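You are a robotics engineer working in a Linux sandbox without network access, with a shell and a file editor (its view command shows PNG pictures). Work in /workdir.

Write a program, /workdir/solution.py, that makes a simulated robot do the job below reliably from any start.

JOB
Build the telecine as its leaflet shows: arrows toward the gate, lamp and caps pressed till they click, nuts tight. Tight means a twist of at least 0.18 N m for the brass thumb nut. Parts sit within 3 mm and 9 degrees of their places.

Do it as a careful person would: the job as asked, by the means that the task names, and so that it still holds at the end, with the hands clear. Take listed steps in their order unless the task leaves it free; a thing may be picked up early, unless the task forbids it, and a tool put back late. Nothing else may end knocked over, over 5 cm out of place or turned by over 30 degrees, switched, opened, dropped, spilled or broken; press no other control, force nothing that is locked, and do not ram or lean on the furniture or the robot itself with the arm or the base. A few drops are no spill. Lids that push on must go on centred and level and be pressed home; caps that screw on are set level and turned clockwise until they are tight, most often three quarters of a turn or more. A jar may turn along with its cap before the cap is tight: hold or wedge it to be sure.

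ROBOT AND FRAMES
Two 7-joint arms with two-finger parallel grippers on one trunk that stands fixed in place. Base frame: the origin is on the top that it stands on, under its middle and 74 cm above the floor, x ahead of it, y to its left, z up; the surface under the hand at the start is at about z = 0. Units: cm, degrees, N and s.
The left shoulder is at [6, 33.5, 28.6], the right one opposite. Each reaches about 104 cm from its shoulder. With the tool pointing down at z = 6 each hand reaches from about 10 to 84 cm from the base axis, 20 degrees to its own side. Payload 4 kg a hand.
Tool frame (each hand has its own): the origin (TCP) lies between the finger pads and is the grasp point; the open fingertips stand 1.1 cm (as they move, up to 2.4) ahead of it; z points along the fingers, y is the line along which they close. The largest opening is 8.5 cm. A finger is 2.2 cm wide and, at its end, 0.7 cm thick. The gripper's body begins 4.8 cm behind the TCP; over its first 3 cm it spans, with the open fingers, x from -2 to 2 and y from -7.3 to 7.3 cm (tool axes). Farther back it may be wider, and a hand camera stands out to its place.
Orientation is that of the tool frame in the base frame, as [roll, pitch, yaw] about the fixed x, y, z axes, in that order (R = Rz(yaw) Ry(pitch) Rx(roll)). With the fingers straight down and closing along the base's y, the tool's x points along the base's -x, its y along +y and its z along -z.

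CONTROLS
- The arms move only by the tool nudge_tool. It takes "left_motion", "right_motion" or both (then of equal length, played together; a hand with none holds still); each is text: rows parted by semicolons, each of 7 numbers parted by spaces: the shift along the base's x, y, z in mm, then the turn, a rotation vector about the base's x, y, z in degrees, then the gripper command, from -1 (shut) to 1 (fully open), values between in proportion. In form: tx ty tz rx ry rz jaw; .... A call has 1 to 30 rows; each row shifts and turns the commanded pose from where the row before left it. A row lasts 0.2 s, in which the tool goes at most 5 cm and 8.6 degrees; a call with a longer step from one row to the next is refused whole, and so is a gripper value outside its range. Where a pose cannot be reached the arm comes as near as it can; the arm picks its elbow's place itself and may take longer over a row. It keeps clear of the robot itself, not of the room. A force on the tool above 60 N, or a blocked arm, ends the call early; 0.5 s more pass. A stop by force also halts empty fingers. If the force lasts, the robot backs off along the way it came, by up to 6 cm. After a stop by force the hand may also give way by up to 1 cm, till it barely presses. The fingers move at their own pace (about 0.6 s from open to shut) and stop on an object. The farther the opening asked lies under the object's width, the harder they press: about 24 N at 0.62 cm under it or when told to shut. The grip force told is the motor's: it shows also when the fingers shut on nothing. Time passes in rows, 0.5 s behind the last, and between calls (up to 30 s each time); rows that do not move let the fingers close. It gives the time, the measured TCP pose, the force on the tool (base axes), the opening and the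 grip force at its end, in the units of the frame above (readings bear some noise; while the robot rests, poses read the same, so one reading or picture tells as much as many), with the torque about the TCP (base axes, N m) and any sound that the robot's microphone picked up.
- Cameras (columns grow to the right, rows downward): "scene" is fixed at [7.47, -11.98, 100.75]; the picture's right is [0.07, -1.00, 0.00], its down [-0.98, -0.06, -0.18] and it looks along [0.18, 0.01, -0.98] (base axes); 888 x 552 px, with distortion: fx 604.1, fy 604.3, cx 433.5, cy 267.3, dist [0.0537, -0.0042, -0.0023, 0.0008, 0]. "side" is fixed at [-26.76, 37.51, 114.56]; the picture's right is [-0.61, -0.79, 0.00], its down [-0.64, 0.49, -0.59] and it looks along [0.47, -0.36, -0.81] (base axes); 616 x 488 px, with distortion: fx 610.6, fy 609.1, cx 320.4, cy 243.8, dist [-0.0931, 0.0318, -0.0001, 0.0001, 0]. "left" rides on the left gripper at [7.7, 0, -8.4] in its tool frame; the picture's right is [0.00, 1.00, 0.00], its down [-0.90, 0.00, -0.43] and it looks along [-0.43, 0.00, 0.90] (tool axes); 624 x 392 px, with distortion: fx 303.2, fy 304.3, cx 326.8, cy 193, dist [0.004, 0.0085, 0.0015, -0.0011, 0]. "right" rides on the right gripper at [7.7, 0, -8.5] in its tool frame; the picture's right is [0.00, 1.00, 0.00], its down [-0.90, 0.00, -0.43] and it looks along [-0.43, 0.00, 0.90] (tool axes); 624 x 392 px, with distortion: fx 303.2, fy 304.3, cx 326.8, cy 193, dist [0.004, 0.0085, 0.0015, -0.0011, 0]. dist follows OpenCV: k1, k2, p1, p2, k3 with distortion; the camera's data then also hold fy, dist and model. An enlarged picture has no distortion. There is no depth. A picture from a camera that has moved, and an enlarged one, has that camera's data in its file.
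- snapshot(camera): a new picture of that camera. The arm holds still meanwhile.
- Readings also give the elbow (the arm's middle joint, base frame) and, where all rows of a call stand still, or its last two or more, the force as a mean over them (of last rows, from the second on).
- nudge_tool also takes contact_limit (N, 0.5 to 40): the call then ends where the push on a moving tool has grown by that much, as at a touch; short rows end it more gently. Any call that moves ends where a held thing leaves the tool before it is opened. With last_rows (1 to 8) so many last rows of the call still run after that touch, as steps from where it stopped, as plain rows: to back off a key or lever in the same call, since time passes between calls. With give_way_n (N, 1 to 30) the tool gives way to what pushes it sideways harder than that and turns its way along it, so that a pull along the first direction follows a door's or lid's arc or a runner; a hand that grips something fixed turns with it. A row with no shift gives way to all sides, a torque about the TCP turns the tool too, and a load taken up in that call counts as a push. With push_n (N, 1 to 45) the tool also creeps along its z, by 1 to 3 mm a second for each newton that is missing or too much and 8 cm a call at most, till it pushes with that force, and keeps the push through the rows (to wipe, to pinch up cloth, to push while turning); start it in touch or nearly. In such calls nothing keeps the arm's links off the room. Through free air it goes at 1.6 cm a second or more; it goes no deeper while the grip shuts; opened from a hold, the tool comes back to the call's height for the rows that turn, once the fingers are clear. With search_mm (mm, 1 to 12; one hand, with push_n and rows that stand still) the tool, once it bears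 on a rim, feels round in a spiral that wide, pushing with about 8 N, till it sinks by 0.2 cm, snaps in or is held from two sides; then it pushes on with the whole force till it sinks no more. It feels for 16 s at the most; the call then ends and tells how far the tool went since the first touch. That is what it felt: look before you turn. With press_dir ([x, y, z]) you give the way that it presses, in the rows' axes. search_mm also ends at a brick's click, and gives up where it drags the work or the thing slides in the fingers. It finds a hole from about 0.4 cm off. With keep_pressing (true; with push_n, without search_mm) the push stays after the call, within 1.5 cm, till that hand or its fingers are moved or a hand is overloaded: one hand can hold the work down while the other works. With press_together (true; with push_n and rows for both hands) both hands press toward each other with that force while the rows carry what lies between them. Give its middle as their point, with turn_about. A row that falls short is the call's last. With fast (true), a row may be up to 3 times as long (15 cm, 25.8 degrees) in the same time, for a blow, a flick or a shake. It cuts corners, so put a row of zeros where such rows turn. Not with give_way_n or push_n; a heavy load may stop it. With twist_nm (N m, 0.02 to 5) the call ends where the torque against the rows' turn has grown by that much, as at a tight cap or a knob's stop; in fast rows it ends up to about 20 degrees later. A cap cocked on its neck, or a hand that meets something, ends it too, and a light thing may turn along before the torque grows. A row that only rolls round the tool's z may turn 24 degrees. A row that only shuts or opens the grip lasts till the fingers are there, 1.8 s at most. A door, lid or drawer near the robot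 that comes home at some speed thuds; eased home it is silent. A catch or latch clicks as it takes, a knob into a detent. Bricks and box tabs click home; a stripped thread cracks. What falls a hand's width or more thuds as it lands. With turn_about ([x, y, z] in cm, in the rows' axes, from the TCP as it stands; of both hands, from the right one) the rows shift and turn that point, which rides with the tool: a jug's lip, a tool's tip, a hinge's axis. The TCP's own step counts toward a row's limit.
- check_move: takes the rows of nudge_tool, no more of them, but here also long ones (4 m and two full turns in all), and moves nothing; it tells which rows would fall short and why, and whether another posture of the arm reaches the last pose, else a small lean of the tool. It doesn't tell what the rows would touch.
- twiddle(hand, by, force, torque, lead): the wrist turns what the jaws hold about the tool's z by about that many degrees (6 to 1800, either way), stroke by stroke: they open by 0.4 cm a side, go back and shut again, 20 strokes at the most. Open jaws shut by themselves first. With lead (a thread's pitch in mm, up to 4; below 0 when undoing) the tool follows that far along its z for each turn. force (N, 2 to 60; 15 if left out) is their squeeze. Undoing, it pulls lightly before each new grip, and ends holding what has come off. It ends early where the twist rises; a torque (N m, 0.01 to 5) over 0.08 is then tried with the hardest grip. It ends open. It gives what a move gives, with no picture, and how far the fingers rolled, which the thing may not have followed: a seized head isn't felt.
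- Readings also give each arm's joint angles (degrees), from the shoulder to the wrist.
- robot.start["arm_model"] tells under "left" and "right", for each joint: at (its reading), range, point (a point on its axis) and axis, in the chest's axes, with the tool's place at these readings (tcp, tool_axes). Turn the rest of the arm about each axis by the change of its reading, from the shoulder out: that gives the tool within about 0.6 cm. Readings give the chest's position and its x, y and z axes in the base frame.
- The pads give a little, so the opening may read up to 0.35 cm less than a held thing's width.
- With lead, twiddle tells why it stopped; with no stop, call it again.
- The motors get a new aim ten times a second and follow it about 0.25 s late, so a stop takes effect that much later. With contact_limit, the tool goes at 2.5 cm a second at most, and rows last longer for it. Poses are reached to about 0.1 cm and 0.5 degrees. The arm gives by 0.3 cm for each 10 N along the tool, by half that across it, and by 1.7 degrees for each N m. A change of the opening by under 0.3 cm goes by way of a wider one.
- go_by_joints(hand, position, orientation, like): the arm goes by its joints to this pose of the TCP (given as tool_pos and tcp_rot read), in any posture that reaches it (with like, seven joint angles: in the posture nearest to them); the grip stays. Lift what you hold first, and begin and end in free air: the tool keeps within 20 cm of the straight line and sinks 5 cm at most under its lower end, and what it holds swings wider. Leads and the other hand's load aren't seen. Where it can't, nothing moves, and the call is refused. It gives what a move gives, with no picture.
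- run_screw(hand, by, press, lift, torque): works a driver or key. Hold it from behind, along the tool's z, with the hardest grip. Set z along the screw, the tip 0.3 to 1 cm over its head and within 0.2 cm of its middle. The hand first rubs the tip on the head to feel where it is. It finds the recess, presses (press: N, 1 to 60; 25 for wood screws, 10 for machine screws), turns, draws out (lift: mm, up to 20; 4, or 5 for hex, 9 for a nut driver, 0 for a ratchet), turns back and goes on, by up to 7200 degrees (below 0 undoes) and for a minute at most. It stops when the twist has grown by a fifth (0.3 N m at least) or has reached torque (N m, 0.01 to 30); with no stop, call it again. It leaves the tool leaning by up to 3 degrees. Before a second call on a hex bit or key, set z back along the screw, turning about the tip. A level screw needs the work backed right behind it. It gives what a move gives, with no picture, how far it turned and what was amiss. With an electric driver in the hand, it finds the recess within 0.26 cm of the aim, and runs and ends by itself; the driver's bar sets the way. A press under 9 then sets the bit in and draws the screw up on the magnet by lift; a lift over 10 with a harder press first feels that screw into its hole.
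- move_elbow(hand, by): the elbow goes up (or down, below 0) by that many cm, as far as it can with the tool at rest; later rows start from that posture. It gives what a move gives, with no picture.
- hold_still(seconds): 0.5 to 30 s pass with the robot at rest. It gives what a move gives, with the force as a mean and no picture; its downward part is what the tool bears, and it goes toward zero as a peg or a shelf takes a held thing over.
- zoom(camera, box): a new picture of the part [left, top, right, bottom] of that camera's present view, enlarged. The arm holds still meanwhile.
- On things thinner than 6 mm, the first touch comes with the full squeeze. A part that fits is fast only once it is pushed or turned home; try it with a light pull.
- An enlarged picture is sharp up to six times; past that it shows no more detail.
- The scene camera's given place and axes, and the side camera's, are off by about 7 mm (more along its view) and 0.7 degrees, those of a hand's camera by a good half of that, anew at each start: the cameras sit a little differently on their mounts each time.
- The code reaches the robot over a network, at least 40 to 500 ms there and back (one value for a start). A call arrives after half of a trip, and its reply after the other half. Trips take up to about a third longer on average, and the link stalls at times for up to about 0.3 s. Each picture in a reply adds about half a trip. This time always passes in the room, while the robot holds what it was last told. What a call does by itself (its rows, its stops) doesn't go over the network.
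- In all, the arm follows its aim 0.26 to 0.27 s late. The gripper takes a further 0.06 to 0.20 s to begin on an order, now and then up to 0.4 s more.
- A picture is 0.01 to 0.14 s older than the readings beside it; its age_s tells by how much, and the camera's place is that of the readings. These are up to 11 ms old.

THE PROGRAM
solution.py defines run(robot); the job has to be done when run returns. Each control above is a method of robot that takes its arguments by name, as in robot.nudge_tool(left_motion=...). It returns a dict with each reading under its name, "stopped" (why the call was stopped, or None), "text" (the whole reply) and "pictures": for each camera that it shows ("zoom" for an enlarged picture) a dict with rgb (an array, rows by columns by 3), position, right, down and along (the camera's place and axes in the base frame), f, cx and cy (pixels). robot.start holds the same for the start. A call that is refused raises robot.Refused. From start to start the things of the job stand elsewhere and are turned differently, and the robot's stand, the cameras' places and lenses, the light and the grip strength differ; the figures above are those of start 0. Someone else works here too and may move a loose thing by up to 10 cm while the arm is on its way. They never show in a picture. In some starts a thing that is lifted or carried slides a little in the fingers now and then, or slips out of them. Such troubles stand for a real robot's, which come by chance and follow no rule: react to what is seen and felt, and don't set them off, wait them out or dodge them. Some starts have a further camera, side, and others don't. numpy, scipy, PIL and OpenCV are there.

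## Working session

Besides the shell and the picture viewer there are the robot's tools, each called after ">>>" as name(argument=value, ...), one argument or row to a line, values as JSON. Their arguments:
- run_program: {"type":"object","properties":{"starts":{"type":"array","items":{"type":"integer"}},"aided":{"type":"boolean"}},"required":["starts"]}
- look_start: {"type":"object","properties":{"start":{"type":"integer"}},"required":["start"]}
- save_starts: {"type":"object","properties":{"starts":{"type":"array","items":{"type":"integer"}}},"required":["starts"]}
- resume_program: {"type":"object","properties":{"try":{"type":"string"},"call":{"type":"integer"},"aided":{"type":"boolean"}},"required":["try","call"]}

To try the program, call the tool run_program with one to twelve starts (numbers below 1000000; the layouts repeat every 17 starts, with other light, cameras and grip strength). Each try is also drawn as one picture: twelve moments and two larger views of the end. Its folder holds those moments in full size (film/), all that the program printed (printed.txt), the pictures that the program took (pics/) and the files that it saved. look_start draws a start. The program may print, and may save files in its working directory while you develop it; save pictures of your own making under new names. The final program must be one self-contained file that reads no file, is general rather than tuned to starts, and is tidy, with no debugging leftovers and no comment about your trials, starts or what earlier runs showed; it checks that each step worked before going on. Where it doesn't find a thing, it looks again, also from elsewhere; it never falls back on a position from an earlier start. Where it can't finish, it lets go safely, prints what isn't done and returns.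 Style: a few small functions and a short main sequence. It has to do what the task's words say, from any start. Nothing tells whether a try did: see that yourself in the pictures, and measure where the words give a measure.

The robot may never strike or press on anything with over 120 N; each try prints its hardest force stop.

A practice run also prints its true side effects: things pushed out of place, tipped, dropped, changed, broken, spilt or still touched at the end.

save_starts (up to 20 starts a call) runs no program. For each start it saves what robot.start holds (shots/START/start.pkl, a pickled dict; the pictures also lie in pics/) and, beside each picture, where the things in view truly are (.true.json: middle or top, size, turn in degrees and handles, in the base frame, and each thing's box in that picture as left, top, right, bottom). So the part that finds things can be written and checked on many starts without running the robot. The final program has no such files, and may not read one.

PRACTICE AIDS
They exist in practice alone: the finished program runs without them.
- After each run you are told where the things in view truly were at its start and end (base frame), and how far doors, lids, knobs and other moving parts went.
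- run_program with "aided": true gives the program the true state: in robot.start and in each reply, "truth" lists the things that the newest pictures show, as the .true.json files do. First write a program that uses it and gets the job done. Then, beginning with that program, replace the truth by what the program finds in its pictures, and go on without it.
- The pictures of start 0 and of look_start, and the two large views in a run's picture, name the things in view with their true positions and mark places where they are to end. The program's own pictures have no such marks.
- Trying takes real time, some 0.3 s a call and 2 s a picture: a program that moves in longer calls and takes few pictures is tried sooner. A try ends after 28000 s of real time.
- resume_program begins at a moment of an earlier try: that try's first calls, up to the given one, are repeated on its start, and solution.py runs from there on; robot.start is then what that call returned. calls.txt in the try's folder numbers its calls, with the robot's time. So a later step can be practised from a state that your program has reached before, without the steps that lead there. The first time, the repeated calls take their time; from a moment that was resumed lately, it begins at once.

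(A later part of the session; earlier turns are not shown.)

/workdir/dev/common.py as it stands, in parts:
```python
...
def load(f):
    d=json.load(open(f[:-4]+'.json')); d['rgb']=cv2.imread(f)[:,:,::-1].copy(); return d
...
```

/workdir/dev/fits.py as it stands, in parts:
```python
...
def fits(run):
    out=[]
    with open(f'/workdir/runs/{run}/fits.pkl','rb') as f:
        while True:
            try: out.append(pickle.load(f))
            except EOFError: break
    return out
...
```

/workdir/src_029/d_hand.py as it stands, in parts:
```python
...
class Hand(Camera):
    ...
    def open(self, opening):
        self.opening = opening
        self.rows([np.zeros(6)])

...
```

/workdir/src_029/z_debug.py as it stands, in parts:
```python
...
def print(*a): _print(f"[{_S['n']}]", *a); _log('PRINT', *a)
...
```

>>> run_program(
  starts=[221,222,223,224,225,226,227,228,229,230,231,232],
)

```text
start 221: the program ran to its end; ended at 1271 s after 662 calls; force stops 0; side effects: none; picture: runs/029_start221/film.png
truly, at the start (base frame, cm): telecine base middle [31.5, -13.0, 4.1], turned -90.0 degrees; white guide roller middle [30.8, 21.0, 1.2], turned -135.0 degrees; orange cleaning roller middle [45.6, -26.5, 1.2], turned -94.0 degrees; steel sprocket middle [46.9, 2.3, 1.2], turned -160.0 degrees; white guide roller middle [17.2, -1.4, 1.2], turned 52.0 degrees; orange cleaning roller middle [17.0, -33.9, 1.2], turned 113.0 degrees; steel sprocket middle [24.9, 8.4, 1.2], turned -80.0 degrees; red film gate middle [31.0, 8.7, 2.0], turned 158.0 degrees; green lens block middle [49.0, -19.1, 1.6], turned 53.0 degrees; black roller cap middle [20.3, -14.8, 0.8], turned 121.0 degrees; brass thumb nut middle [40.7, 5.9, 0.7], turned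 -91.0 degrees; black roller cap middle [18.0, -26.8, 0.8], turned 2.0 degrees; brass thumb nut middle [49.4, 8.0, 0.7], turned -132.0 degrees; blue lamp block middle [38.2, -40.8, 1.6], turned 63.0 degrees; telecine leaflet middle [63.7, -12.9, 13.3], turned -87.0 degrees; white trackball ring middle [33.0, 29.5, 0.9], turned 90.0 degrees
truly, at the end (base frame, cm): telecine base middle [31.5, -13.0, 4.1], turned -90.0 degrees; white guide roller middle [26.1, -24.2, 5.7], turned -180.0 degrees; orange cleaning roller middle [35.7, -3.3, 5.7], turned -70.0 degrees; steel sprocket middle [29.7, -6.6, 5.7], turned -180.0 degrees; white guide roller middle [26.1, -1.7, 5.7], turned 35.0 degrees; orange cleaning roller middle [35.7, -22.7, 5.7], turned 141.0 degrees; steel sprocket middle [29.7, -19.3, 5.7], turned -90.0 degrees; red film gate middle [31.5, -13.0, 6.2], turned 90.0 degrees; green lens block middle [27.1, -12.9, 5.8], turned -90.0 degrees; black roller cap middle [35.7, -22.7, 7.8], turned 137.0 degrees; brass thumb nut middle [29.7, -6.7, 7.6], turned -116.0 degrees; black roller cap middle [35.7, -3.3, 7.9], turned 41.0 degrees; brass thumb nut middle [29.7, -19.3, 7.6], turned -171.0 degrees; blue lamp block middle [35.9, -13.0, 5.8], turned -90.0 degrees; tripod pan bar middle [23.1, -81.1, 37.6], turned to 0.0 degrees (shut -30.0, open 30.0); tripod pan base middle [25.0, -85.0, 32.0], turned to 0.0 degrees (shut -90.0, open 90.0)
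truly, parts that move: tripod pan bar turns from -30 (shut) to 30 (open) degrees: 0 at the start, 0 to 0 on the way, 0 at the end; tripod pan base turns from -90 (shut) to 90 (open) degrees: 0 at the start, 0 to 0 on the way, 0 at the end
Setback: the fingers met something on their way to the blue lamp block.
Setback: the black roller cap does not sit in its seat.
The telecine is built.

start 222: the program ran to its end; ended at 1146 s after 588 calls; force stops 0; side effects: none; picture: runs/029_start222/film.png
truly, at the start (base frame, cm): telecine base middle [30.5, -9.0, 4.1], turned -4.0 degrees; white guide roller middle [2.2, 13.3, 1.2], turned 91.0 degrees; orange cleaning roller middle [38.8, -30.5, 1.2], turned 118.0 degrees; steel sprocket middle [41.4, 24.0, 1.2], turned -121.0 degrees; white guide roller middle [51.7, 28.0, 1.2], turned -140.0 degrees; orange cleaning roller middle [28.1, 10.8, 1.2], turned -50.0 degrees; steel sprocket middle [23.7, 3.7, 1.2], turned 162.0 degrees; red film gate middle [41.4, 17.0, 2.0], turned -68.0 degrees; green lens block middle [42.8, -23.7, 1.6], turned 167.0 degrees; black roller cap middle [22.0, -37.2, 0.8], turned -83.0 degrees; brass thumb nut middle [17.8, 4.5, 0.7], turned 137.0 degrees; black roller cap middle [2.6, -12.7, 0.8], turned -147.0 degrees; brass thumb nut middle [37.4, 4.7, 0.7], turned -132.0 degrees; blue lamp block middle [30.4, -23.2, 1.6], turned 138.0 degrees; telecine leaflet middle [62.4, 2.0, 13.3], turned -96.0 degrees; black trackball ring middle [42.0, 39.5, 0.9], turned 90.0 degrees
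truly, at the end (base frame, cm): telecine base middle [30.5, -9.0, 4.1], turned -4.0 degrees; white guide roller middle [18.9, -13.6, 5.7], turned 77.0 degrees; orange cleaning roller middle [40.4, -5.4, 5.7], turned 163.0 degrees; steel sprocket middle [36.6, -11.2, 5.7], turned 176.0 degrees; white guide roller middle [41.3, -15.1, 5.7], turned -168.0 degrees; orange cleaning roller middle [21.1, -4.2, 5.7], turned -39.0 degrees; steel sprocket middle [24.1, -10.3, 5.7], turned 86.0 degrees; red film gate middle [30.5, -8.9, 6.2], turned -4.0 degrees; green lens block middle [30.2, -13.3, 5.8], turned -4.0 degrees; black roller cap middle [40.4, -5.4, 7.8], turned -64.0 degrees; brass thumb nut middle [36.6, -11.2, 7.6], turned 130.0 degrees; black roller cap middle [21.1, -4.1, 7.8], turned -119.0 degrees; brass thumb nut middle [24.1, -10.4, 7.6], turned 177.0 degrees; blue lamp block middle [30.8, -4.6, 5.8], turned -4.0 degrees; white trackball ring middle [33.0, 39.5, 0.9], turned 90.0 degrees
truly, parts that move: tripod pan bar turns from -30 (shut) to 30 (open) degrees: 0 at the start, 0 to 0 on the way, 0 at the end
Setback: the black roller cap does not sit in its seat.
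The telecine is built.

start 223: the program ran to its end; ended at 1206 s after 541 calls; force stops 0; side effects: none; picture: runs/029_start223/film.png
truly, at the start (base frame, cm): telecine base middle [31.0, -17.5, 4.1], turned -90.0 degrees; white guide roller middle [34.2, 21.9, 1.2], turned -76.0 degrees; orange cleaning roller middle [18.7, -39.3, 1.2], turned 176.0 degrees; steel sprocket middle [37.6, 0.3, 1.2], turned 116.0 degrees; white guide roller middle [31.7, 6.4, 1.2], turned -77.0 degrees; orange cleaning roller middle [37.3, -41.3, 1.2], turned -170.0 degrees; steel sprocket middle [15.4, 0.8, 1.2], turned -123.0 degrees; red film gate middle [29.3, 15.4, 2.0], turned -41.0 degrees; green lens block middle [42.7, -39.7, 1.6], turned -107.0 degrees; black roller cap middle [16.4, -24.3, 0.8], turned -38.0 degrees; brass thumb nut middle [13.3, -8.8, 0.7], turned -111.0 degrees; black roller cap middle [17.4, -15.5, 0.8], turned 11.0 degrees; brass thumb nut middle [39.4, 11.8, 0.7], turned -66.0 degrees; blue lamp block middle [18.2, -30.4, 1.6], turned -87.0 degrees; telecine leaflet middle [61.0, -17.4, 13.3], turned -81.0 degrees; black trackball ring middle [42.0, 29.5, 0.9], turned 90.0 degrees
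truly, at the end (base frame, cm): telecine base middle [31.0, -17.6, 4.1], turned -90.0 degrees; white guide roller middle [25.5, -28.8, 5.7], turned -131.0 degrees; orange cleaning roller middle [35.1, -27.3, 5.7], turned -109.0 degrees; steel sprocket middle [29.2, -11.2, 5.7], turned 90.0 degrees; white guide roller middle [25.7, -6.3, 5.7], turned -78.0 degrees; orange cleaning roller middle [35.2, -7.9, 5.7], turned -119.0 degrees; steel sprocket middle [29.2, -23.8, 5.7], turned 180.0 degrees; red film gate middle [31.0, -17.5, 6.2], turned -90.0 degrees; green lens block middle [26.6, -17.5, 5.8], turned -90.0 degrees; black roller cap middle [35.3, -7.9, 7.8], turned -11.0 degrees; brass thumb nut middle [29.2, -11.2, 7.6], turned -163.0 degrees; black roller cap middle [35.1, -27.3, 7.9], turned 25.0 degrees; brass thumb nut middle [29.1, -23.8, 7.6], turned -111.0 degrees; blue lamp block middle [35.4, -17.6, 5.8], turned -90.0 degrees; tripod pan bar middle [23.1, -81.2, 37.6], turned to 0.0 degrees (shut -30.0, open 30.0); grading console case middle [31.5, 51.0, 2.3], turned -90.0 degrees
truly, parts that move: tripod pan bar turns from -30 (shut) to 30 (open) degrees: 0 at the start, 0 to 0 on the way, 0 at the end; tripod pan base turns from -90 (shut) to 90 (open) degrees: 0 at the start, 0 to 0 on the way, 0 at the end
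The telecine is built.

start 224: the program ran to its end; ended at 1703 s after 754 calls; force stops 0; side effects: none; picture: runs/029_start224/film.png
truly, at the start (base frame, cm): telecine base middle [36.1, -16.6, 4.1], turned 89.0 degrees; white guide roller middle [24.6, 19.6, 1.2], turned -130.0 degrees; orange cleaning roller middle [24.5, -43.8, 1.2], turned 43.0 degrees; steel sprocket middle [20.4, 6.4, 1.2], turned 15.0 degrees; white guide roller middle [14.3, 15.6, 1.2], turned -48.0 degrees; orange cleaning roller middle [17.5, -21.1, 1.2], turned -5.0 degrees; steel sprocket middle [19.0, 1.0, 1.2], turned -100.0 degrees; red film gate middle [48.2, -2.8, 2.0], turned 108.0 degrees; green lens block middle [18.8, -46.7, 1.6], turned -5.0 degrees; black roller cap middle [35.2, -33.2, 0.8], turned 8.0 degrees; brass thumb nut middle [11.9, -9.6, 0.7], turned 52.0 degrees; black roller cap middle [20.7, -29.0, 0.8], turned 45.0 degrees; brass thumb nut middle [48.2, 10.7, 0.7], turned -137.0 degrees; blue lamp block middle [5.9, -43.5, 1.6], turned -174.0 degrees; telecine leaflet middle [62.8, -13.6, 13.3], turned -91.0 degrees; black trackball ring middle [42.0, 29.5, 0.9], turned 90.0 degrees
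truly, at the end (base frame, cm): telecine base middle [36.1, -16.6, 4.1], turned 89.0 degrees; white guide roller middle [41.8, -5.5, 5.7], turned -175.0 degrees; orange cleaning roller middle [32.1, -6.8, 5.7], turned 116.0 degrees; steel sprocket middle [37.8, -23.0, 5.7], turned -91.0 degrees; white guide roller middle [41.2, -27.9, 5.7], turned -125.0 degrees; orange cleaning roller middle [31.7, -26.3, 5.7], turned 8.0 degrees; steel sprocket middle [38.1, -10.4, 5.7], turned 179.0 degrees; red film gate middle [36.2, -16.6, 6.2], turned 88.0 degrees; green lens block middle [40.5, -16.8, 5.8], turned 89.0 degrees; black roller cap middle [31.7, -26.2, 7.8], turned 28.0 degrees; brass thumb nut middle [37.8, -23.0, 7.6], turned -21.0 degrees; black roller cap middle [32.2, -6.9, 7.9], turned 62.0 degrees; brass thumb nut middle [38.1, -10.4, 7.6], turned -172.0 degrees; blue lamp block middle [31.7, -16.5, 5.8], turned 89.0 degrees; tripod pan bar middle [23.1, -81.2, 37.6], turned to 0.0 degrees (shut -30.0, open 30.0); grading console case middle [31.5, 51.0, 2.3], turned -90.0 degrees
truly, parts that move: tripod pan bar turns from -30 (shut) to 30 (open) degrees: 0 at the start, 0 to 0 on the way, 0 at the end
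Setback: the green lens block has slipped out.
Setback: the fingers missed the orange cleaning roller.
The telecine is built.

start 225: the program ran to its end; ended at 1249 s after 616 calls; force stops 0; side effects: none; picture: runs/029_start225/film.png
truly, at the start (base frame, cm): telecine base middle [31.7, -21.8, 4.1], turned -86.0 degrees; white guide roller middle [15.0, -29.5, 1.2], turned 28.0 degrees; steel sprocket middle [45.3, -41.3, 1.2], turned -4.0 degrees; white guide roller middle [42.7, -2.3, 1.2], turned 10.0 degrees; orange cleaning roller middle [47.9, -54.2, 1.2], turned 82.0 degrees; steel sprocket middle [10.2, -0.8, 1.2], turned 90.0 degrees; red film gate middle [17.6, 3.2, 2.0], turned 127.0 degrees; green lens block middle [17.4, -37.8, 1.6], turned 117.0 degrees; black roller cap middle [48.1, -23.3, 0.8], turned -80.0 degrees; brass thumb nut middle [31.2, 2.2, 0.7], turned -35.0 degrees; black roller cap middle [12.2, -23.5, 0.8], turned -137.0 degrees; brass thumb nut middle [50.9, 6.0, 0.7], turned -167.0 degrees; blue lamp block middle [22.0, -49.1, 1.6], turned -6.0 degrees; telecine leaflet middle [63.1, -23.4, 13.3], turned -89.0 degrees; black trackball ring middle [42.0, 19.5, 0.9], turned 90.0 degrees; white trackball ring middle [33.0, 19.5, 0.9], turned 90.0 degrees
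truly, at the end (base frame, cm): telecine base middle [31.7, -21.8, 4.1], turned -86.0 degrees; white guide roller middle [27.2, -33.3, 5.7], turned 37.0 degrees; orange cleaning roller middle [36.6, -31.1, 5.7], turned 93.0 degrees; steel sprocket middle [30.4, -28.2, 5.7], turned 94.0 degrees; white guide roller middle [25.5, -11.0, 5.7], turned 19.0 degrees; orange cleaning roller middle [35.2, -11.8, 5.7], turned 147.0 degrees; steel sprocket middle [29.4, -15.6, 5.7], turned 94.0 degrees; red film gate middle [31.7, -21.7, 6.2], turned 94.0 degrees; green lens block middle [27.4, -22.1, 5.8], turned -86.0 degrees; black roller cap middle [36.6, -31.1, 7.8], turned -36.0 degrees; brass thumb nut middle [30.4, -28.2, 7.6], turned -100.0 degrees; black roller cap middle [35.2, -11.8, 7.9], turned -116.0 degrees; brass thumb nut middle [29.4, -15.6, 7.6], turned 157.0 degrees; blue lamp block middle [36.1, -21.5, 5.8], turned -85.0 degrees; grading console case middle [31.5, 41.0, 2.3], turned -90.0 degrees
The telecine is built.

start 226: the program ran to its end; ended at 1282 s after 714 calls; force stops 0; side effects: none; picture: runs/029_start226/film.png
truly, at the start (base frame, cm): telecine base middle [37.3, -38.8, 4.1], turned 178.0 degrees; white guide roller middle [14.4, -27.8, 1.2], turned 25.0 degrees; orange cleaning roller middle [8.5, -42.6, 1.2], turned -168.0 degrees; steel sprocket middle [22.8, -20.0, 1.2], turned -157.0 degrees; white guide roller middle [28.7, -24.8, 1.2], turned 42.0 degrees; orange cleaning roller middle [9.3, -56.0, 1.2], turned 142.0 degrees; steel sprocket middle [12.4, -21.4, 1.2], turned -83.0 degrees; red film gate middle [40.9, 0.1, 2.0], turned -41.0 degrees; green lens block middle [29.5, -59.9, 1.6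], turned -79.0 degrees; black roller cap middle [24.4, -65.3, 0.8], turned 160.0 degrees; brass thumb nut middle [42.7, -24.2, 0.7], turned 10.0 degrees; black roller cap middle [14.0, -41.9, 0.8], turned 68.0 degrees; brass thumb nut middle [48.7, -24.5, 0.7], turned -36.0 degrees; blue lamp block middle [47.3, -54.4, 1.6], turned 110.0 degrees; tripod pan bar middle [23.1, -101.1, 37.6], turned to 0.0 degrees (shut -30.0, open 30.0); tripod pan base middle [25.0, -105.0, 32.0], turned to 0.0 degrees (shut -90.0, open 90.0)
truly, at the end (base frame, cm): telecine base middle [37.3, -38.8, 4.1], turned 178.0 degrees; white guide roller middle [48.6, -33.8, 5.7], turned 121.0 degrees; orange cleaning roller middle [27.5, -42.8, 5.7], turned -45.0 degrees; steel sprocket middle [43.6, -37.2, 5.7], turned -92.0 degrees; white guide roller middle [26.2, -33.1, 5.7], turned -1.0 degrees; orange cleaning roller middle [46.8, -43.3, 5.7], turned 156.0 degrees; steel sprocket middle [31.0, -36.8, 5.7], turned 178.0 degrees; red film gate middle [37.3, -38.8, 6.2], turned -2.0 degrees; green lens block middle [37.4, -34.4, 5.8], turned 178.0 degrees; black roller cap middle [27.4, -42.7, 7.8], turned 172.0 degrees; brass thumb nut middle [43.6, -37.2, 7.6], turned -28.0 degrees; black roller cap middle [46.8, -43.3, 7.8], turned -150.0 degrees; brass thumb nut middle [31.0, -36.8, 7.6], turned -112.0 degrees; blue lamp block middle [37.1, -43.2, 5.8], turned 178.0 degrees; trackball middle [31.5, 52.0, 2.5], turned -90.0 degrees; trackball middle [38.5, 52.0, 2.5], turned -90.0 degrees
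truly, parts that move: tripod pan bar turns from -30 (shut) to 30 (open) degrees: 0 at the start, 0 to 0 on the way, 0 at the end; tripod pan base turns from -90 (shut) to 90 (open) degrees: 0 at the start, 0 to 0 on the way, 0 at the end
Setback: the black roller cap does not sit in its seat.
The telecine is built.

start 227: the program ran to its end; ended at 1178 s after 653 calls; force stops 0; side effects: none; picture: runs/029_start227/film.png
truly, at the start (base frame, cm): telecine base middle [20.2, 1.9, 4.1], turned -92.0 degrees; white guide roller middle [34.0, -3.2, 1.2], turned -174.0 degrees; orange cleaning roller middle [8.4, -23.0, 1.2], turned 56.0 degrees; steel sprocket middle [29.5, 26.5, 1.2], turned -81.0 degrees; white guide roller middle [33.8, 8.6, 1.2], turned -108.0 degrees; orange cleaning roller middle [15.7, -35.0, 1.2], turned 32.0 degrees; steel sprocket middle [25.9, -16.3, 1.2], turned 124.0 degrees; red film gate middle [22.4, 20.2, 2.0], turned -117.0 degrees; green lens block middle [16.0, -18.5, 1.6], turned 18.0 degrees; black roller cap middle [24.2, -22.3, 0.8], turned -4.0 degrees; brass thumb nut middle [5.5, 12.3, 0.7], turned 158.0 degrees; black roller cap middle [27.5, -28.4, 0.8], turned 122.0 degrees; brass thumb nut middle [34.6, 14.3, 0.7], turned 168.0 degrees; blue lamp block middle [38.2, -15.4, 1.6], turned 157.0 degrees; telecine leaflet middle [55.7, 8.3, 13.3], turned -91.0 degrees; black trackball ring middle [32.0, 39.5, 0.9], turned 90.0 degrees
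truly, at the end (base frame, cm): telecine base middle [20.2, 1.9, 4.1], turned -92.0 degrees; white guide roller middle [14.3, -9.1, 5.7], turned -135.0 degrees; orange cleaning roller middle [24.8, 11.4, 5.7], turned 14.0 degrees; steel sprocket middle [18.6, 8.2, 5.7], turned -93.0 degrees; white guide roller middle [15.3, 13.3, 5.7], turned -89.0 degrees; orange cleaning roller middle [24.0, -8.0, 5.7], turned -116.0 degrees; steel sprocket middle [18.1, -4.3, 5.7], turned 177.0 degrees; red film gate middle [20.1, 1.9, 6.2], turned -92.0 degrees; green lens block middle [15.7, 2.1, 5.8], turned -92.0 degrees; black roller cap middle [24.8, 11.4, 7.8], turned 24.0 degrees; brass thumb nut middle [18.1, -4.3, 7.6], turned 73.0 degrees; black roller cap middle [24.0, -8.0, 7.8], turned 165.0 degrees; brass thumb nut middle [18.7, 8.2, 7.6], turned 171.0 degrees; blue lamp block middle [24.6, 1.7, 5.8], turned -92.0 degrees; grading console leaflet middle [52.9, 61.0, 13.3], turned -90.0 degrees; black trackball ring middle [32.0, 39.5, 0.9], turned 90.0 degrees
The telecine is built.

start 228: the program ran to its end; ended at 1606 s after 699 calls; force stops 0; side effects: none; picture: runs/029_start228/film.png
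truly, at the start (base frame, cm): telecine base middle [24.4, -15.3, 4.1], turned -13.0 degrees; white guide roller middle [19.2, 3.5, 1.2], turned -131.0 degrees; orange cleaning roller middle [19.3, -31.0, 1.2], turned 105.0 degrees; steel sprocket middle [7.9, 13.5, 1.2], turned 4.0 degrees; white guide roller middle [16.4, 8.7, 1.2], turned 117.0 degrees; orange cleaning roller middle [45.9, -23.0, 1.2], turned 30.0 degrees; steel sprocket middle [21.8, 21.4, 1.2], turned 114.0 degrees; red film gate middle [33.9, 2.2, 2.0], turned 160.0 degrees; green lens block middle [29.5, -29.7, 1.6], turned -37.0 degrees; black roller cap middle [24.6, 5.4, 0.8], turned -81.0 degrees; brass thumb nut middle [43.5, 16.0, 0.7], turned 9.0 degrees; black roller cap middle [47.4, -6.7, 0.8], turned -74.0 degrees; brass thumb nut middle [33.1, 12.2, 0.7], turned 120.0 degrees; blue lamp block middle [40.3, -34.9, 1.6], turned -79.0 degrees; telecine leaflet middle [61.1, -11.5, 13.3], turned -89.0 degrees; black trackball ring middle [42.0, 39.5, 0.9], turned 90.0 degrees
truly, at the end (base frame, cm): telecine base middle [24.4, -15.3, 4.1], turned -13.0 degrees; white guide roller middle [34.2, -23.0, 5.7], turned 177.0 degrees; orange cleaning roller middle [34.8, -13.4, 5.7], turned 122.0 degrees; steel sprocket middle [17.9, -15.7, 5.7], turned 78.0 degrees; white guide roller middle [12.3, -18.2, 5.7], turned 120.0 degrees; orange cleaning roller middle [15.9, -9.1, 5.7], turned 61.0 degrees; steel sprocket middle [30.2, -18.5, 5.7], turned 168.0 degrees; red film gate middle [24.4, -15.3, 6.2], turned 167.0 degrees; green lens block middle [23.5, -19.6, 5.8], turned -13.0 degrees; black roller cap middle [15.9, -9.1, 7.8], turned -102.0 degrees; brass thumb nut middle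 [30.2, -18.5, 7.6], turned -41.0 degrees; black roller cap middle [34.8, -13.4, 7.8], turned -171.0 degrees; brass thumb nut middle [17.9, -15.7, 7.6], turned 53.0 degrees; blue lamp block middle [25.4, -11.0, 5.8], turned -13.0 degrees; tripod pan bar middle [23.1, -71.1, 37.6], turned to 0.0 degrees (shut -30.0, open 30.0); tripod pan base middle [25.0, -75.0, 32.0], turned to 0.0 degrees (shut -90.0, open 90.0)
truly, parts that move: tripod pan bar turns from -30 (shut) to 30 (open) degrees: 0 at the start, 0 to 0 on the way, 0 at the end; tripod pan base turns from -90 (shut) to 90 (open) degrees: 0 at the start, 0 to 0 on the way, 0 at the end
Setback: the steel sprocket has slipped out.
Setback: the brass thumb nut has slipped out.
Setback: the black roller cap has shifted in the fingers.
The telecine is built.

start 229: the program ran to its end; ended at 1146 s after 572 calls; force stops 0; side effects: none; picture: runs/029_start229/film.png
truly, at the start (base frame, cm): telecine base middle [15.9, -3.8, 4.1], turned -90.0 degrees; white guide roller middle [34.5, 11.4, 1.2], turned 136.0 degrees; orange cleaning roller middle [27.9, -20.0, 1.2], turned 78.0 degrees; steel sprocket middle [28.9, 32.2, 1.2], turned -52.0 degrees; white guide roller middle [35.7, 1.2, 1.2], turned -119.0 degrees; orange cleaning roller middle [25.0, -34.0, 1.2], turned -86.0 degrees; steel sprocket middle [17.7, 19.7, 1.2], turned 164.0 degrees; red film gate middle [33.7, 21.0, 2.0], turned -166.0 degrees; green lens block middle [45.4, -28.2, 1.6], turned -116.0 degrees; black roller cap middle [34.7, -4.9, 0.8], turned -122.0 degrees; brass thumb nut middle [29.0, -8.7, 0.7], turned -174.0 degrees; black roller cap middle [43.0, -0.1, 0.8], turned -135.0 degrees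; brass thumb nut middle [49.0, 17.9, 0.7], turned 130.0 degrees; blue lamp block middle [38.0, -13.3, 1.6], turned -108.0 degrees; black trackball ring middle [42.0, 39.5, 0.9], turned 90.0 degrees; white trackball ring middle [33.0, 39.5, 0.9], turned 90.0 degrees
truly, at the end (base frame, cm): telecine base middle [15.9, -3.8, 4.1], turned -90.0 degrees; white guide roller middle [10.6, -15.0, 5.7], turned 76.0 degrees; orange cleaning roller middle [20.1, 5.9, 5.7], turned 130.0 degrees; steel sprocket middle [14.1, -10.1, 5.7], turned -90.0 degrees; white guide roller middle [10.5, 7.4, 5.7], turned -113.0 degrees; orange cleaning roller middle [20.1, -13.5, 5.7], turned -115.0 degrees; steel sprocket middle [14.1, 2.5, 5.7], turned -179.0 degrees; red film gate middle [15.9, -3.8, 6.2], turned 90.0 degrees; green lens block middle [11.5, -3.8, 5.8], turned -90.0 degrees; black roller cap middle [20.1, 5.9, 7.8], turned -132.0 degrees; brass thumb nut middle [14.1, 2.5, 7.6], turned -158.0 degrees; black roller cap middle [20.1, -13.5, 7.8], turned -162.0 degrees; brass thumb nut middle [14.1, -10.1, 7.6], turned 44.0 degrees; blue lamp block middle [20.3, -3.8, 5.8], turned -90.0 degrees; tripod pan bar middle [23.1, -71.1, 37.6], turned to 0.0 degrees (shut -30.0, open 30.0); tripod pan base middle [25.0, -75.0, 32.0], turned to 0.0 degrees (shut -90.0, open 90.0)
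truly, parts that move: tripod pan bar turns from -30 (shut) to 30 (open) degrees: 0 at the start, 0 to 0 on the way, 0 at the end; tripod pan base turns from -90 (shut) to 90 (open) degrees: 0 at the start, 0 to 0 on the way, 0 at the end
Setback: the fingers missed the blue lamp block.
The telecine is built.

start 230: the program ran to its end; ended at 1142 s after 574 calls; force stops 0; side effects: none; picture: runs/029_start230/film.png
truly, at the start (base frame, cm): telecine base middle [18.8, -0.6, 4.1], turned -83.0 degrees; white guide roller middle [46.2, 15.0, 1.2], turned 104.0 degrees; orange cleaning roller middle [13.9, -23.5, 1.2], turned -170.0 degrees; steel sprocket middle [37.8, 4.7, 1.2], turned 155.0 degrees; white guide roller middle [44.2, 5.8, 1.2], turned 97.0 degrees; orange cleaning roller middle [32.8, -9.4, 1.2], turned -5.0 degrees; steel sprocket middle [22.1, 18.2, 1.2], turned -156.0 degrees; red film gate middle [32.6, 15.1, 2.0], turned -28.0 degrees; green lens block middle [39.4, -10.4, 1.6], turned -16.0 degrees; black roller cap middle [36.4, -20.3, 0.8], turned -166.0 degrees; brass thumb nut middle [39.1, 17.2, 0.7], turned -75.0 degrees; black roller cap middle [30.8, -33.5, 0.8], turned -141.0 degrees; brass thumb nut middle [31.9, 9.9, 0.7], turned -75.0 degrees; blue lamp block middle [32.7, -2.8, 1.6], turned 28.0 degrees; telecine leaflet middle [61.1, -1.9, 13.3], turned -92.0 degrees; black trackball ring middle [42.0, 39.5, 0.9], turned 90.0 degrees
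truly, at the end (base frame, cm): telecine base middle [18.8, -0.6, 4.1], turned -83.0 degrees; white guide roller middle [12.0, 9.8, 5.7], turned 26.0 degrees; orange cleaning roller middle [21.7, 9.5, 5.7], turned 154.0 degrees; steel sprocket middle [17.7, -7.1, 5.7], turned -173.0 degrees; white guide roller middle [14.8, -12.3, 5.7], turned 48.0 degrees; orange cleaning roller middle [24.1, -9.7, 5.7], turned -23.0 degrees; steel sprocket middle [16.2, 5.4, 5.7], turned -83.0 degrees; red film gate middle [18.7, -0.7, 6.2], turned -83.0 degrees; green lens block middle [14.4, -1.2, 5.8], turned -82.0 degrees; black roller cap middle [21.7, 9.5, 7.8], turned -115.0 degrees; brass thumb nut middle [17.8, -7.1, 7.6], turned -147.0 degrees; black roller cap middle [24.1, -9.7, 7.8], turned -91.0 degrees; brass thumb nut middle [16.2, 5.4, 7.6], turned -26.0 degrees; blue lamp block middle [23.1, -0.1, 5.8], turned -83.0 degrees; tripod pan bar middle [23.1, -71.2, 37.6], turned to 0.0 degrees (shut -30.0, open 30.0); white trackball ring middle [33.0, 39.5, 0.9], turned 90.0 degrees
truly, parts that move: tripod pan bar turns from -30 (shut) to 30 (open) degrees: 0 at the start, 0 to 0 on the way, 0 at the end
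Setback: the fingers missed the steel sprocket.
The telecine is built.

start 231: the program ran to its end; ended at 1133 s after 613 calls; force stops 0; side effects: none; picture: runs/029_start231/film.png
truly, at the start (base frame, cm): telecine base middle [29.8, -13.0, 4.1], turned 92.0 degrees; white guide roller middle [46.4, -12.2, 1.2], turned -5.0 degrees; orange cleaning roller middle [44.1, -25.4, 1.2], turned 160.0 degrees; steel sprocket middle [9.1, -2.3, 1.2], turned 6.0 degrees; white guide roller middle [19.1, 10.4, 1.2], turned 97.0 degrees; orange cleaning roller middle [35.4, -45.1, 1.2], turned -140.0 degrees; steel sprocket middle [39.7, 6.0, 1.2], turned 111.0 degrees; red film gate middle [48.3, 6.1, 2.0], turned 2.0 degrees; green lens block middle [46.3, -30.7, 1.6], turned -179.0 degrees; black roller cap middle [38.3, -32.8, 0.8], turned -57.0 degrees; brass thumb nut middle [25.2, 8.1, 0.7], turned 167.0 degrees; black roller cap middle [7.2, -43.8, 0.8], turned -167.0 degrees; brass thumb nut middle [9.5, -13.1, 0.7], turned 19.0 degrees; blue lamp block middle [33.3, -38.2, 1.6], turned -7.0 degrees; telecine leaflet middle [64.1, -11.9, 13.3], turned -87.0 degrees; tripod pan bar middle [23.1, -81.2, 37.6], turned to 0.0 degrees (shut -30.0, open 30.0)
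truly, at the end (base frame, cm): telecine base middle [29.8, -13.0, 4.1], turned 92.0 degrees; white guide roller middle [34.8, -1.6, 5.7], turned 17.0 degrees; orange cleaning roller middle [25.2, -3.4, 5.7], turned -148.0 degrees; steel sprocket middle [31.3, -6.6, 5.7], turned 2.0 degrees; white guide roller middle [35.5, -24.0, 5.7], turned 38.0 degrees; orange cleaning roller middle [25.9, -22.8, 5.7], turned -82.0 degrees; steel sprocket middle [31.8, -19.2, 5.7], turned 92.0 degrees; red film gate middle [29.8, -13.0, 6.2], turned 92.0 degrees; green lens block middle [34.2, -12.8, 5.8], turned 92.0 degrees; black roller cap middle [25.9, -22.8, 7.8], turned -22.0 degrees; brass thumb nut middle [31.8, -19.2, 7.6], turned 116.0 degrees; black roller cap middle [25.2, -3.4, 7.8], turned 151.0 degrees; brass thumb nut middle [31.3, -6.6, 7.6], turned 28.0 degrees; blue lamp block middle [25.4, -13.2, 5.8], turned 92.0 degrees; tripod pan bar middle [23.1, -81.2, 37.6], turned to 0.0 degrees (shut -30.0, open 30.0); tripod pan base middle [25.0, -85.0, 32.0], turned to 0.0 degrees (shut -90.0, open 90.0)
truly, parts that move: tripod pan bar turns from -30 (shut) to 30 (open) degrees: 0 at the start, 0 to 0 on the way, 0 at the end; tripod pan base turns from -90 (shut) to 90 (open) degrees: 0 at the start, 0 to 0 on the way, 0 at the end
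Setback: the orange cleaning roller has slipped out.
Setback: the black roller cap does not sit in its seat.
The telecine is built.

start 232: the program ran to its end; ended at 1062 s after 567 calls; force stops 0; side effects: none; picture: runs/029_start232/film.png
truly, at the start (base frame, cm): telecine base middle [31.5, -3.0, 4.1], turned -90.0 degrees; white guide roller middle [12.2, 2.4, 1.2], turned -158.0 degrees; orange cleaning roller middle [46.0, -2.0, 1.2], turned 118.0 degrees; steel sprocket middle [45.9, 21.7, 1.2], turned -118.0 degrees; white guide roller middle [16.7, 18.5, 1.2], turned 179.0 degrees; orange cleaning roller middle [14.5, -3.8, 1.2], turned 102.0 degrees; steel sprocket middle [25.1, 29.2, 1.2], turned -53.0 degrees; red film gate middle [34.5, 25.1, 2.0], turned 144.0 degrees; green lens block middle [17.7, -29.5, 1.6], turned 79.0 degrees; black roller cap middle [23.9, -23.3, 0.8], turned -61.0 degrees; brass thumb nut middle [29.0, 22.6, 0.7], turned 84.0 degrees; black roller cap middle [28.3, -22.2, 0.8], turned 16.0 degrees; brass thumb nut middle [41.9, 31.1, 0.7], turned -46.0 degrees; blue lamp block middle [15.1, -11.4, 1.6], turned 145.0 degrees; white trackball ring middle [33.0, 39.5, 0.9], turned 90.0 degrees; black trackball ring middle [42.0, 39.5, 0.9], turned 90.0 degrees
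truly, at the end (base frame, cm): telecine base middle [31.5, -3.0, 4.1], turned -90.0 degrees; white guide roller middle [26.1, -14.2, 5.7], turned 173.0 degrees; orange cleaning roller middle [35.7, 6.7, 5.7], turned 132.0 degrees; steel sprocket middle [29.7, 3.3, 5.7], turned 180.0 degrees; white guide roller middle [26.1, 8.2, 5.7], turned 164.0 degrees; orange cleaning roller middle [35.7, -12.7, 5.7], turned 121.0 degrees; steel sprocket middle [29.7, -9.3, 5.7], turned -90.0 degrees; red film gate middle [31.5, -2.9, 6.2], turned 90.0 degrees; green lens block middle [27.1, -3.0, 5.8], turned -90.0 degrees; black roller cap middle [35.7, 6.7, 7.8], turned -26.0 degrees; brass thumb nut middle [29.7, 3.3, 7.6], turned 37.0 degrees; black roller cap middle [35.7, -12.7, 7.8], turned 26.0 degrees; brass thumb nut middle [29.7, -9.3, 7.6], turned -125.0 degrees; blue lamp block middle [35.9, -3.0, 5.8], turned -90.0 degrees; tripod pan bar middle [23.1, -71.1, 37.6], turned to 0.0 degrees (shut -30.0, open 30.0); white trackball ring middle [33.0, 39.5, 0.9], turned 90.0 degrees
truly, parts that move: tripod pan bar turns from -30 (shut) to 30 (open) degrees: 0 at the start, 0 to 0 on the way, 0 at the end
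The telecine is built.
```

```bash
cd /workdir; ls runs/029_start222 | head; ls runs/029_start222/pics | wc -l; cat runs/029_start222/printed.txt; head -c 600 runs/029_start222/calls.txt; grep -n "" runs/029_start222/calls.txt | sed -n 370,520p | cut -c1-110 | awk '{printf "%s\n",$0}' | head -20
```

```text
calls.txt
film
film.png
pics
printed.txt
solution.py
442
Setback: the black roller cap does not sit in its seat.
The telecine is built.
1 5.2 s go_by_joints
2 7.0 s go_by_joints
3 19.6 s go_by_joints
4 19.7 s snapshot
5 20.3 s zoom
6 25.1 s go_by_joints
7 25.2 s snapshot
8 29.3 s go_by_joints
9 29.4 s snapshot
10 31.7 s go_by_joints
11 31.8 s snapshot
12 36.0 s go_by_joints
13 36.1 s snapshot
14 38.9 s go_by_joints
15 39.0 s snapshot
16 46.8 s go_by_joints
17 52.1 s go_by_joints
18 52.3 s snapshot
19 52.5 s zoom
20 53.1 s snapshot
21 53.6 s snapshot
22 57.2 s go_by_joints
23 60.0 s go_by_joints
24 61.2 s nudge_tool
25 61.4 s check_move
26 61.5 s snapshot
27 61.9 s zoom
28 67.1 s go_by_joints
29 68.2 s nudge_tool
30 68.3 s chec370:370 840.8 s nudge_tool
371:371 843.2 s go_by_joints
372:372 843.4 s check_move
373:373 843.5 s snapshot
374:374 843.8 s snapshot
375:375 844.0 s zoom
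376:376 846.3 s nudge_tool
377:377 846.4 s snapshot
378:378 846.6 s zoom
379:379 847.9 s nudge_tool
380:380 848.7 s nudge_tool
381:381 854.2 s nudge_tool
382:382 855.7 s nudge_tool
383:383 856.6 s nudge_tool
384:384 857.8 s nudge_tool
385:385 857.9 s snapshot
386:386 858.2 s zoom
387:387 858.7 s snapshot
388:388 863.1 s go_by_joints
389:389 866.0 s go_by_joints
```

View /workdir/runs/029_start222/film.png

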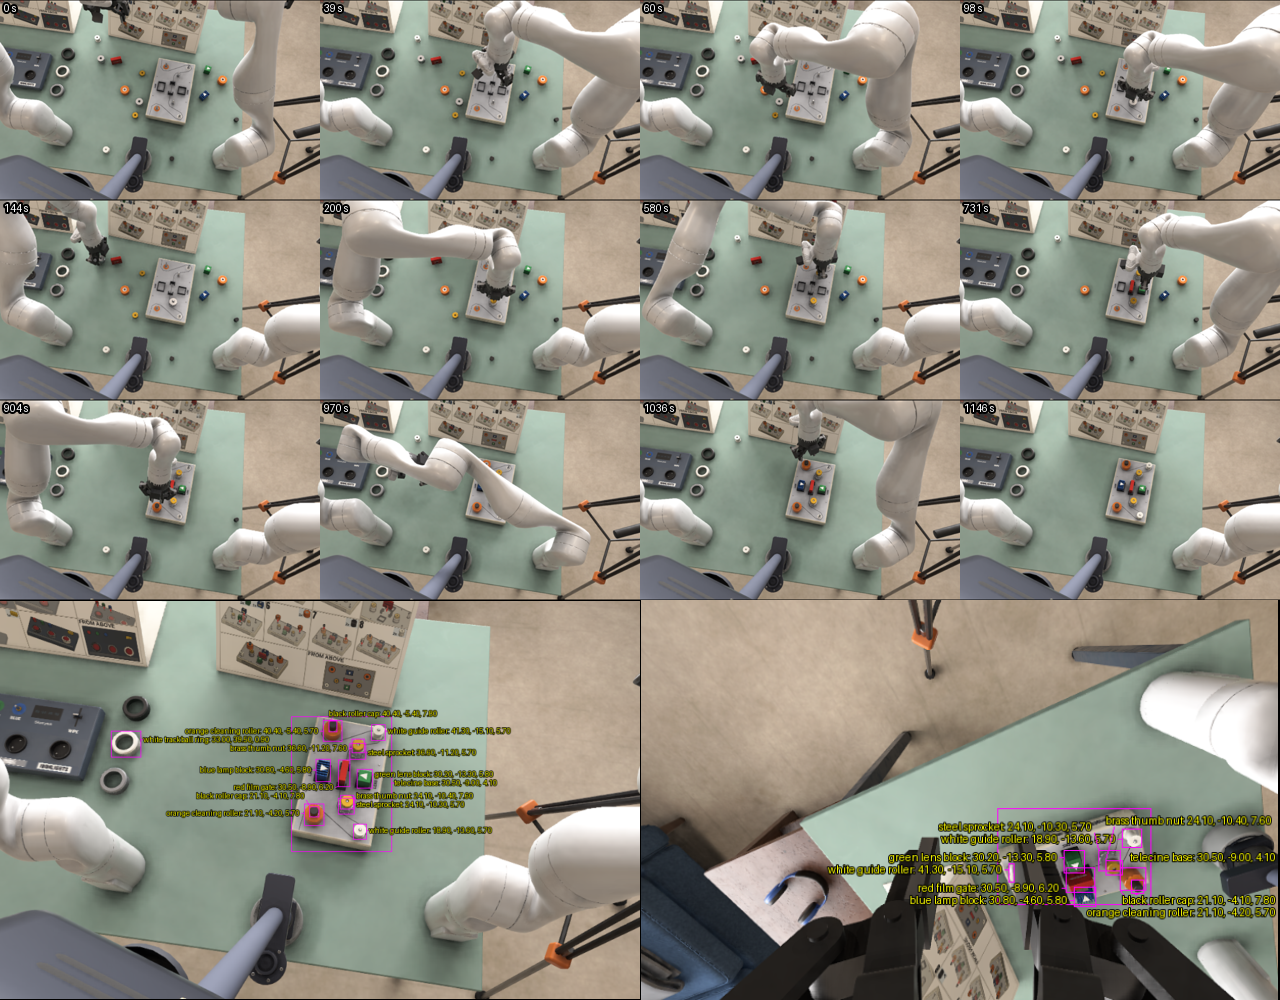

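```bash
cd /workdir && cat > dev/tmp.py <<'EOF'
import pickle,glob,numpy as np
rows=[]
for f in sorted(glob.glob('runs/02[0-8]_*/fits.pkl')):
    L=[]
    with open(f,'rb') as h:
        while True:
            try: L.append(pickle.load(h))
            except EOFError: break
    L=[x for x in L if x['who']=='sits']
    for a,b in zip(L[::2],L[1::2]):
        d=lambda x: np.linalg.norm((x['pose']-x['poses'][0])[:2,3])
        rows.append((a['kind'],f.split('/')[1],a['n'],a['merit'],d(a),b['merit'],d(b)))
for k in ['brass thumb nut','blue lamp block','black roller cap']:
    R=[r for r in rows if r[0]==k]
    old=[r for r in R if not(r[3]>0 and r[4]<.45)]
    new=[r for r in R if not((r[3]>0 and r[4]<.45) if r[3]>=r[5] else (r[5]>0 and r[6]<.45))]
    eit=[r for r in R if not((r[3]>0 and r[4]<.45) or (r[5]>0 and r[6]<.45))]
    print(k,len(R),len(old),len(new),len(eit))
    for r in sorted(set(old+new)): print('   ',r[1],r[2],np.round(r[3:],2), r in old, r in new, r in eit)
EOF
python3 dev/tmp.py
```

```text
brass thumb nut 114 1 0 0
    027_start182 154 [10.35  0.47 13.29  0.16] True False False
blue lamp block 42 0 0 0
black roller cap 85 0 25 0
    020_start119 472 [8.62 0.06 8.81 0.61] False True False
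    020_start120 580 [8.12 0.04 8.48 0.81] False True False
    020_start122 562 [8.04 0.04 8.46 0.46] False True False
    020_start130 472 [8.21 0.08 8.25 0.48] False True False
    020_start131 547 [8.48 0.03 8.57 0.46] False True False
    020_start133 507 [8.37 0.07 8.55 0.54] False True False
    020_start133 549 [8.45 0.05 8.79 0.58] False True False
    021_start137 535 [7.22 0.03 7.69 0.46] False True False
    021_start141 506 [8.25 0.09 8.39 0.95] False True False
    021_start142 494 [8.08 0.06 8.35 0.64] False True False
    021_start150 548 [7.96 0.08 8.14 0.54] False True False
    021_start152 478 [8.14 0.07 8.17 0.46] False True False
    021_start157 502 [7.89 0.06 7.92 0.65] False True False
    021_start163 577 [7.83 0.01 7.86 0.46] False True False
    023_start176 456 [8.49 0.06 8.73 0.48] False True False
    023_start176 497 [8.47 0.03 8.52 0.59] False True False
    023_start177 523 [8.51 0.02 8.58 0.5 ] False True False
    027_start172 481 [7.74 0.03 7.8  0.65] False True False
    027_start173 933 [7.55 0.04 7.99 0.49] False True False
    027_start182 699 [8.53 0.04 8.82 0.84] False True False
    027_start184 525 [8.67 0.06 8.79 0.6 ] False True False
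    027_start185 546 [8.02 0.03 8.24 0.47] False True False
    027_start190 592 [8.77 0.02 8.82 0.64] False True False
    027_start197 437 [8.29 0.05 8.41 0.46] False True False
    027_start197 486 [8.06 0.03 8.07 0.52] False True False
```

```bash
cd /workdir && grep -h "heard" runs/02[0-7]_*/log.txt | sed 's/.*\. [lr] \([a-z_\/]*\) .*heard/\1/; s/[0-9.]\+/N/g' | cut -c1-110 | sort | uniq -c | sort -rn | head -20; grep -h "twiddle" runs/02[3-8]_*/log.txt | sed 's/.* w [0-9. ]*//; s/[0-9]\+\(\.[0-9]\+\)\?/N/g' | cut -c1-250| sort | uniq -c | sort -rn | head; grep -h twiddle runs/027_start190/log.txt | cut -c1-400
```

```text
     65 press_home/push: snap
     46 push_in/push: snap
     11 let_go/open: snap
      5 swing/swing: thud stopped (right hand): the held thing left the tool; the commanded pose is now the measured o
      4 push_in/push: snap stopped in row N (left hand): it sank and bears again, or is held from two sides; the comma
      3 swing/swing: thud stopped (left hand): the held thing left the tool; the commanded pose is now the measured on
      2 pick_up/move: thud
      1 pick_up/move: thud stopped in row N (right hand): the held thing left the tool; the commanded pose is now the 
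      1 lift/move: thud, thud
    134 fingers rolled: N strokes: N
     17 q[ N.  N.  N. N. -N.  N. -N.] fingers rolled: N strokes: N stopped: the twist at the wrist rose to the torque asked for
      9 q[ N.  N. -N. N.  N.  N.  N.] fingers rolled: N strokes: N stopped: the twist at the wrist rose to the torque asked for
      9 q[  N.   N.   N.  N.  -N.   N. -N.] fingers rolled: N strokes: N stopped: the twist at the wrist rose to the torque asked for
      7 q[ N.  N. -N.  N.  N.  N.  N.] fingers rolled: N strokes: N stopped: the twist at the wrist rose to the torque asked for
      3 q[N. N. -N. N.  N. N. N.] fingers rolled: N strokes: N stopped: the twist at the wrist rose to the torque asked for
      3 q[-N.  N.  N. N. -N.  N. -N.] fingers rolled: N strokes: N stopped: the twist at the wrist rose to the torque asked for
      3 q[ N.  N. -N. N.  N.  N. N.] fingers rolled: N strokes: N stopped: the twist at the wrist rose to the torque asked for
      3 q[ N.  N.  N. N.  -N.  N. -N.] fingers rolled: N strokes: N stopped: the twist at the wrist rose to the torque asked for
      3 q[ N.  N.   N. N.  -N.  N. -N.] fingers rolled: N strokes: N stopped: the twist at the wrist rose to the torque asked for
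[221 377]    . r tighten/twiddle [37.87, -22.98, 9.83] [-179.8, 0.4, 149.6] F [0.1, 0.2, -0.4] w 3.89 0.0  fingers rolled: 900.0 strokes: 6
[228 450]    . r tighten/twiddle [37.78, -22.96, 9.66] [179.7, 0.0, 150.0] F [0.4, -0.4, 0.3] w 3.87 0.1  fingers rolled: 840.0 strokes: 6
[235 504]    . r tighten/twiddle [37.79, -22.98, 9.46] [179.7, 0.0, -105.2] F [0.2, 0.2, 0.5] w 3.98 0.0 q[ 44.  26.  36. 126. -26.  36. -95.] fingers rolled: 416.0 strokes: 5 stopped: the twist at the wrist rose to the torque asked for
[286 626]    . r tighten/twiddle [38.03, -10.36, 9.81] [179.7, 0.1, 175.1] F [0.0, -1.0, 0.5] w 3.88 0.0  fingers rolled: 920.0 strokes: 6
[295 702]    . r tighten/twiddle [38.1, -10.38, 9.69] [179.4, 0.1, 175.0] F [-0.1, 0.5, 0.3] w 3.84 0.0  fingers rolled: 830.0 strokes: 6
[302 756]    . r tighten/twiddle [38.07, -10.37, 9.63] [179.8, 0.0, -108.8] F [-0.4, 0.9, 0.4] w 3.96 0.0 q[  60.   32.   36.  115.  -27.   42. -117.] fingers rolled: 431.0 strokes: 5 stopped: the twist at the wrist rose to the torque asked for
```

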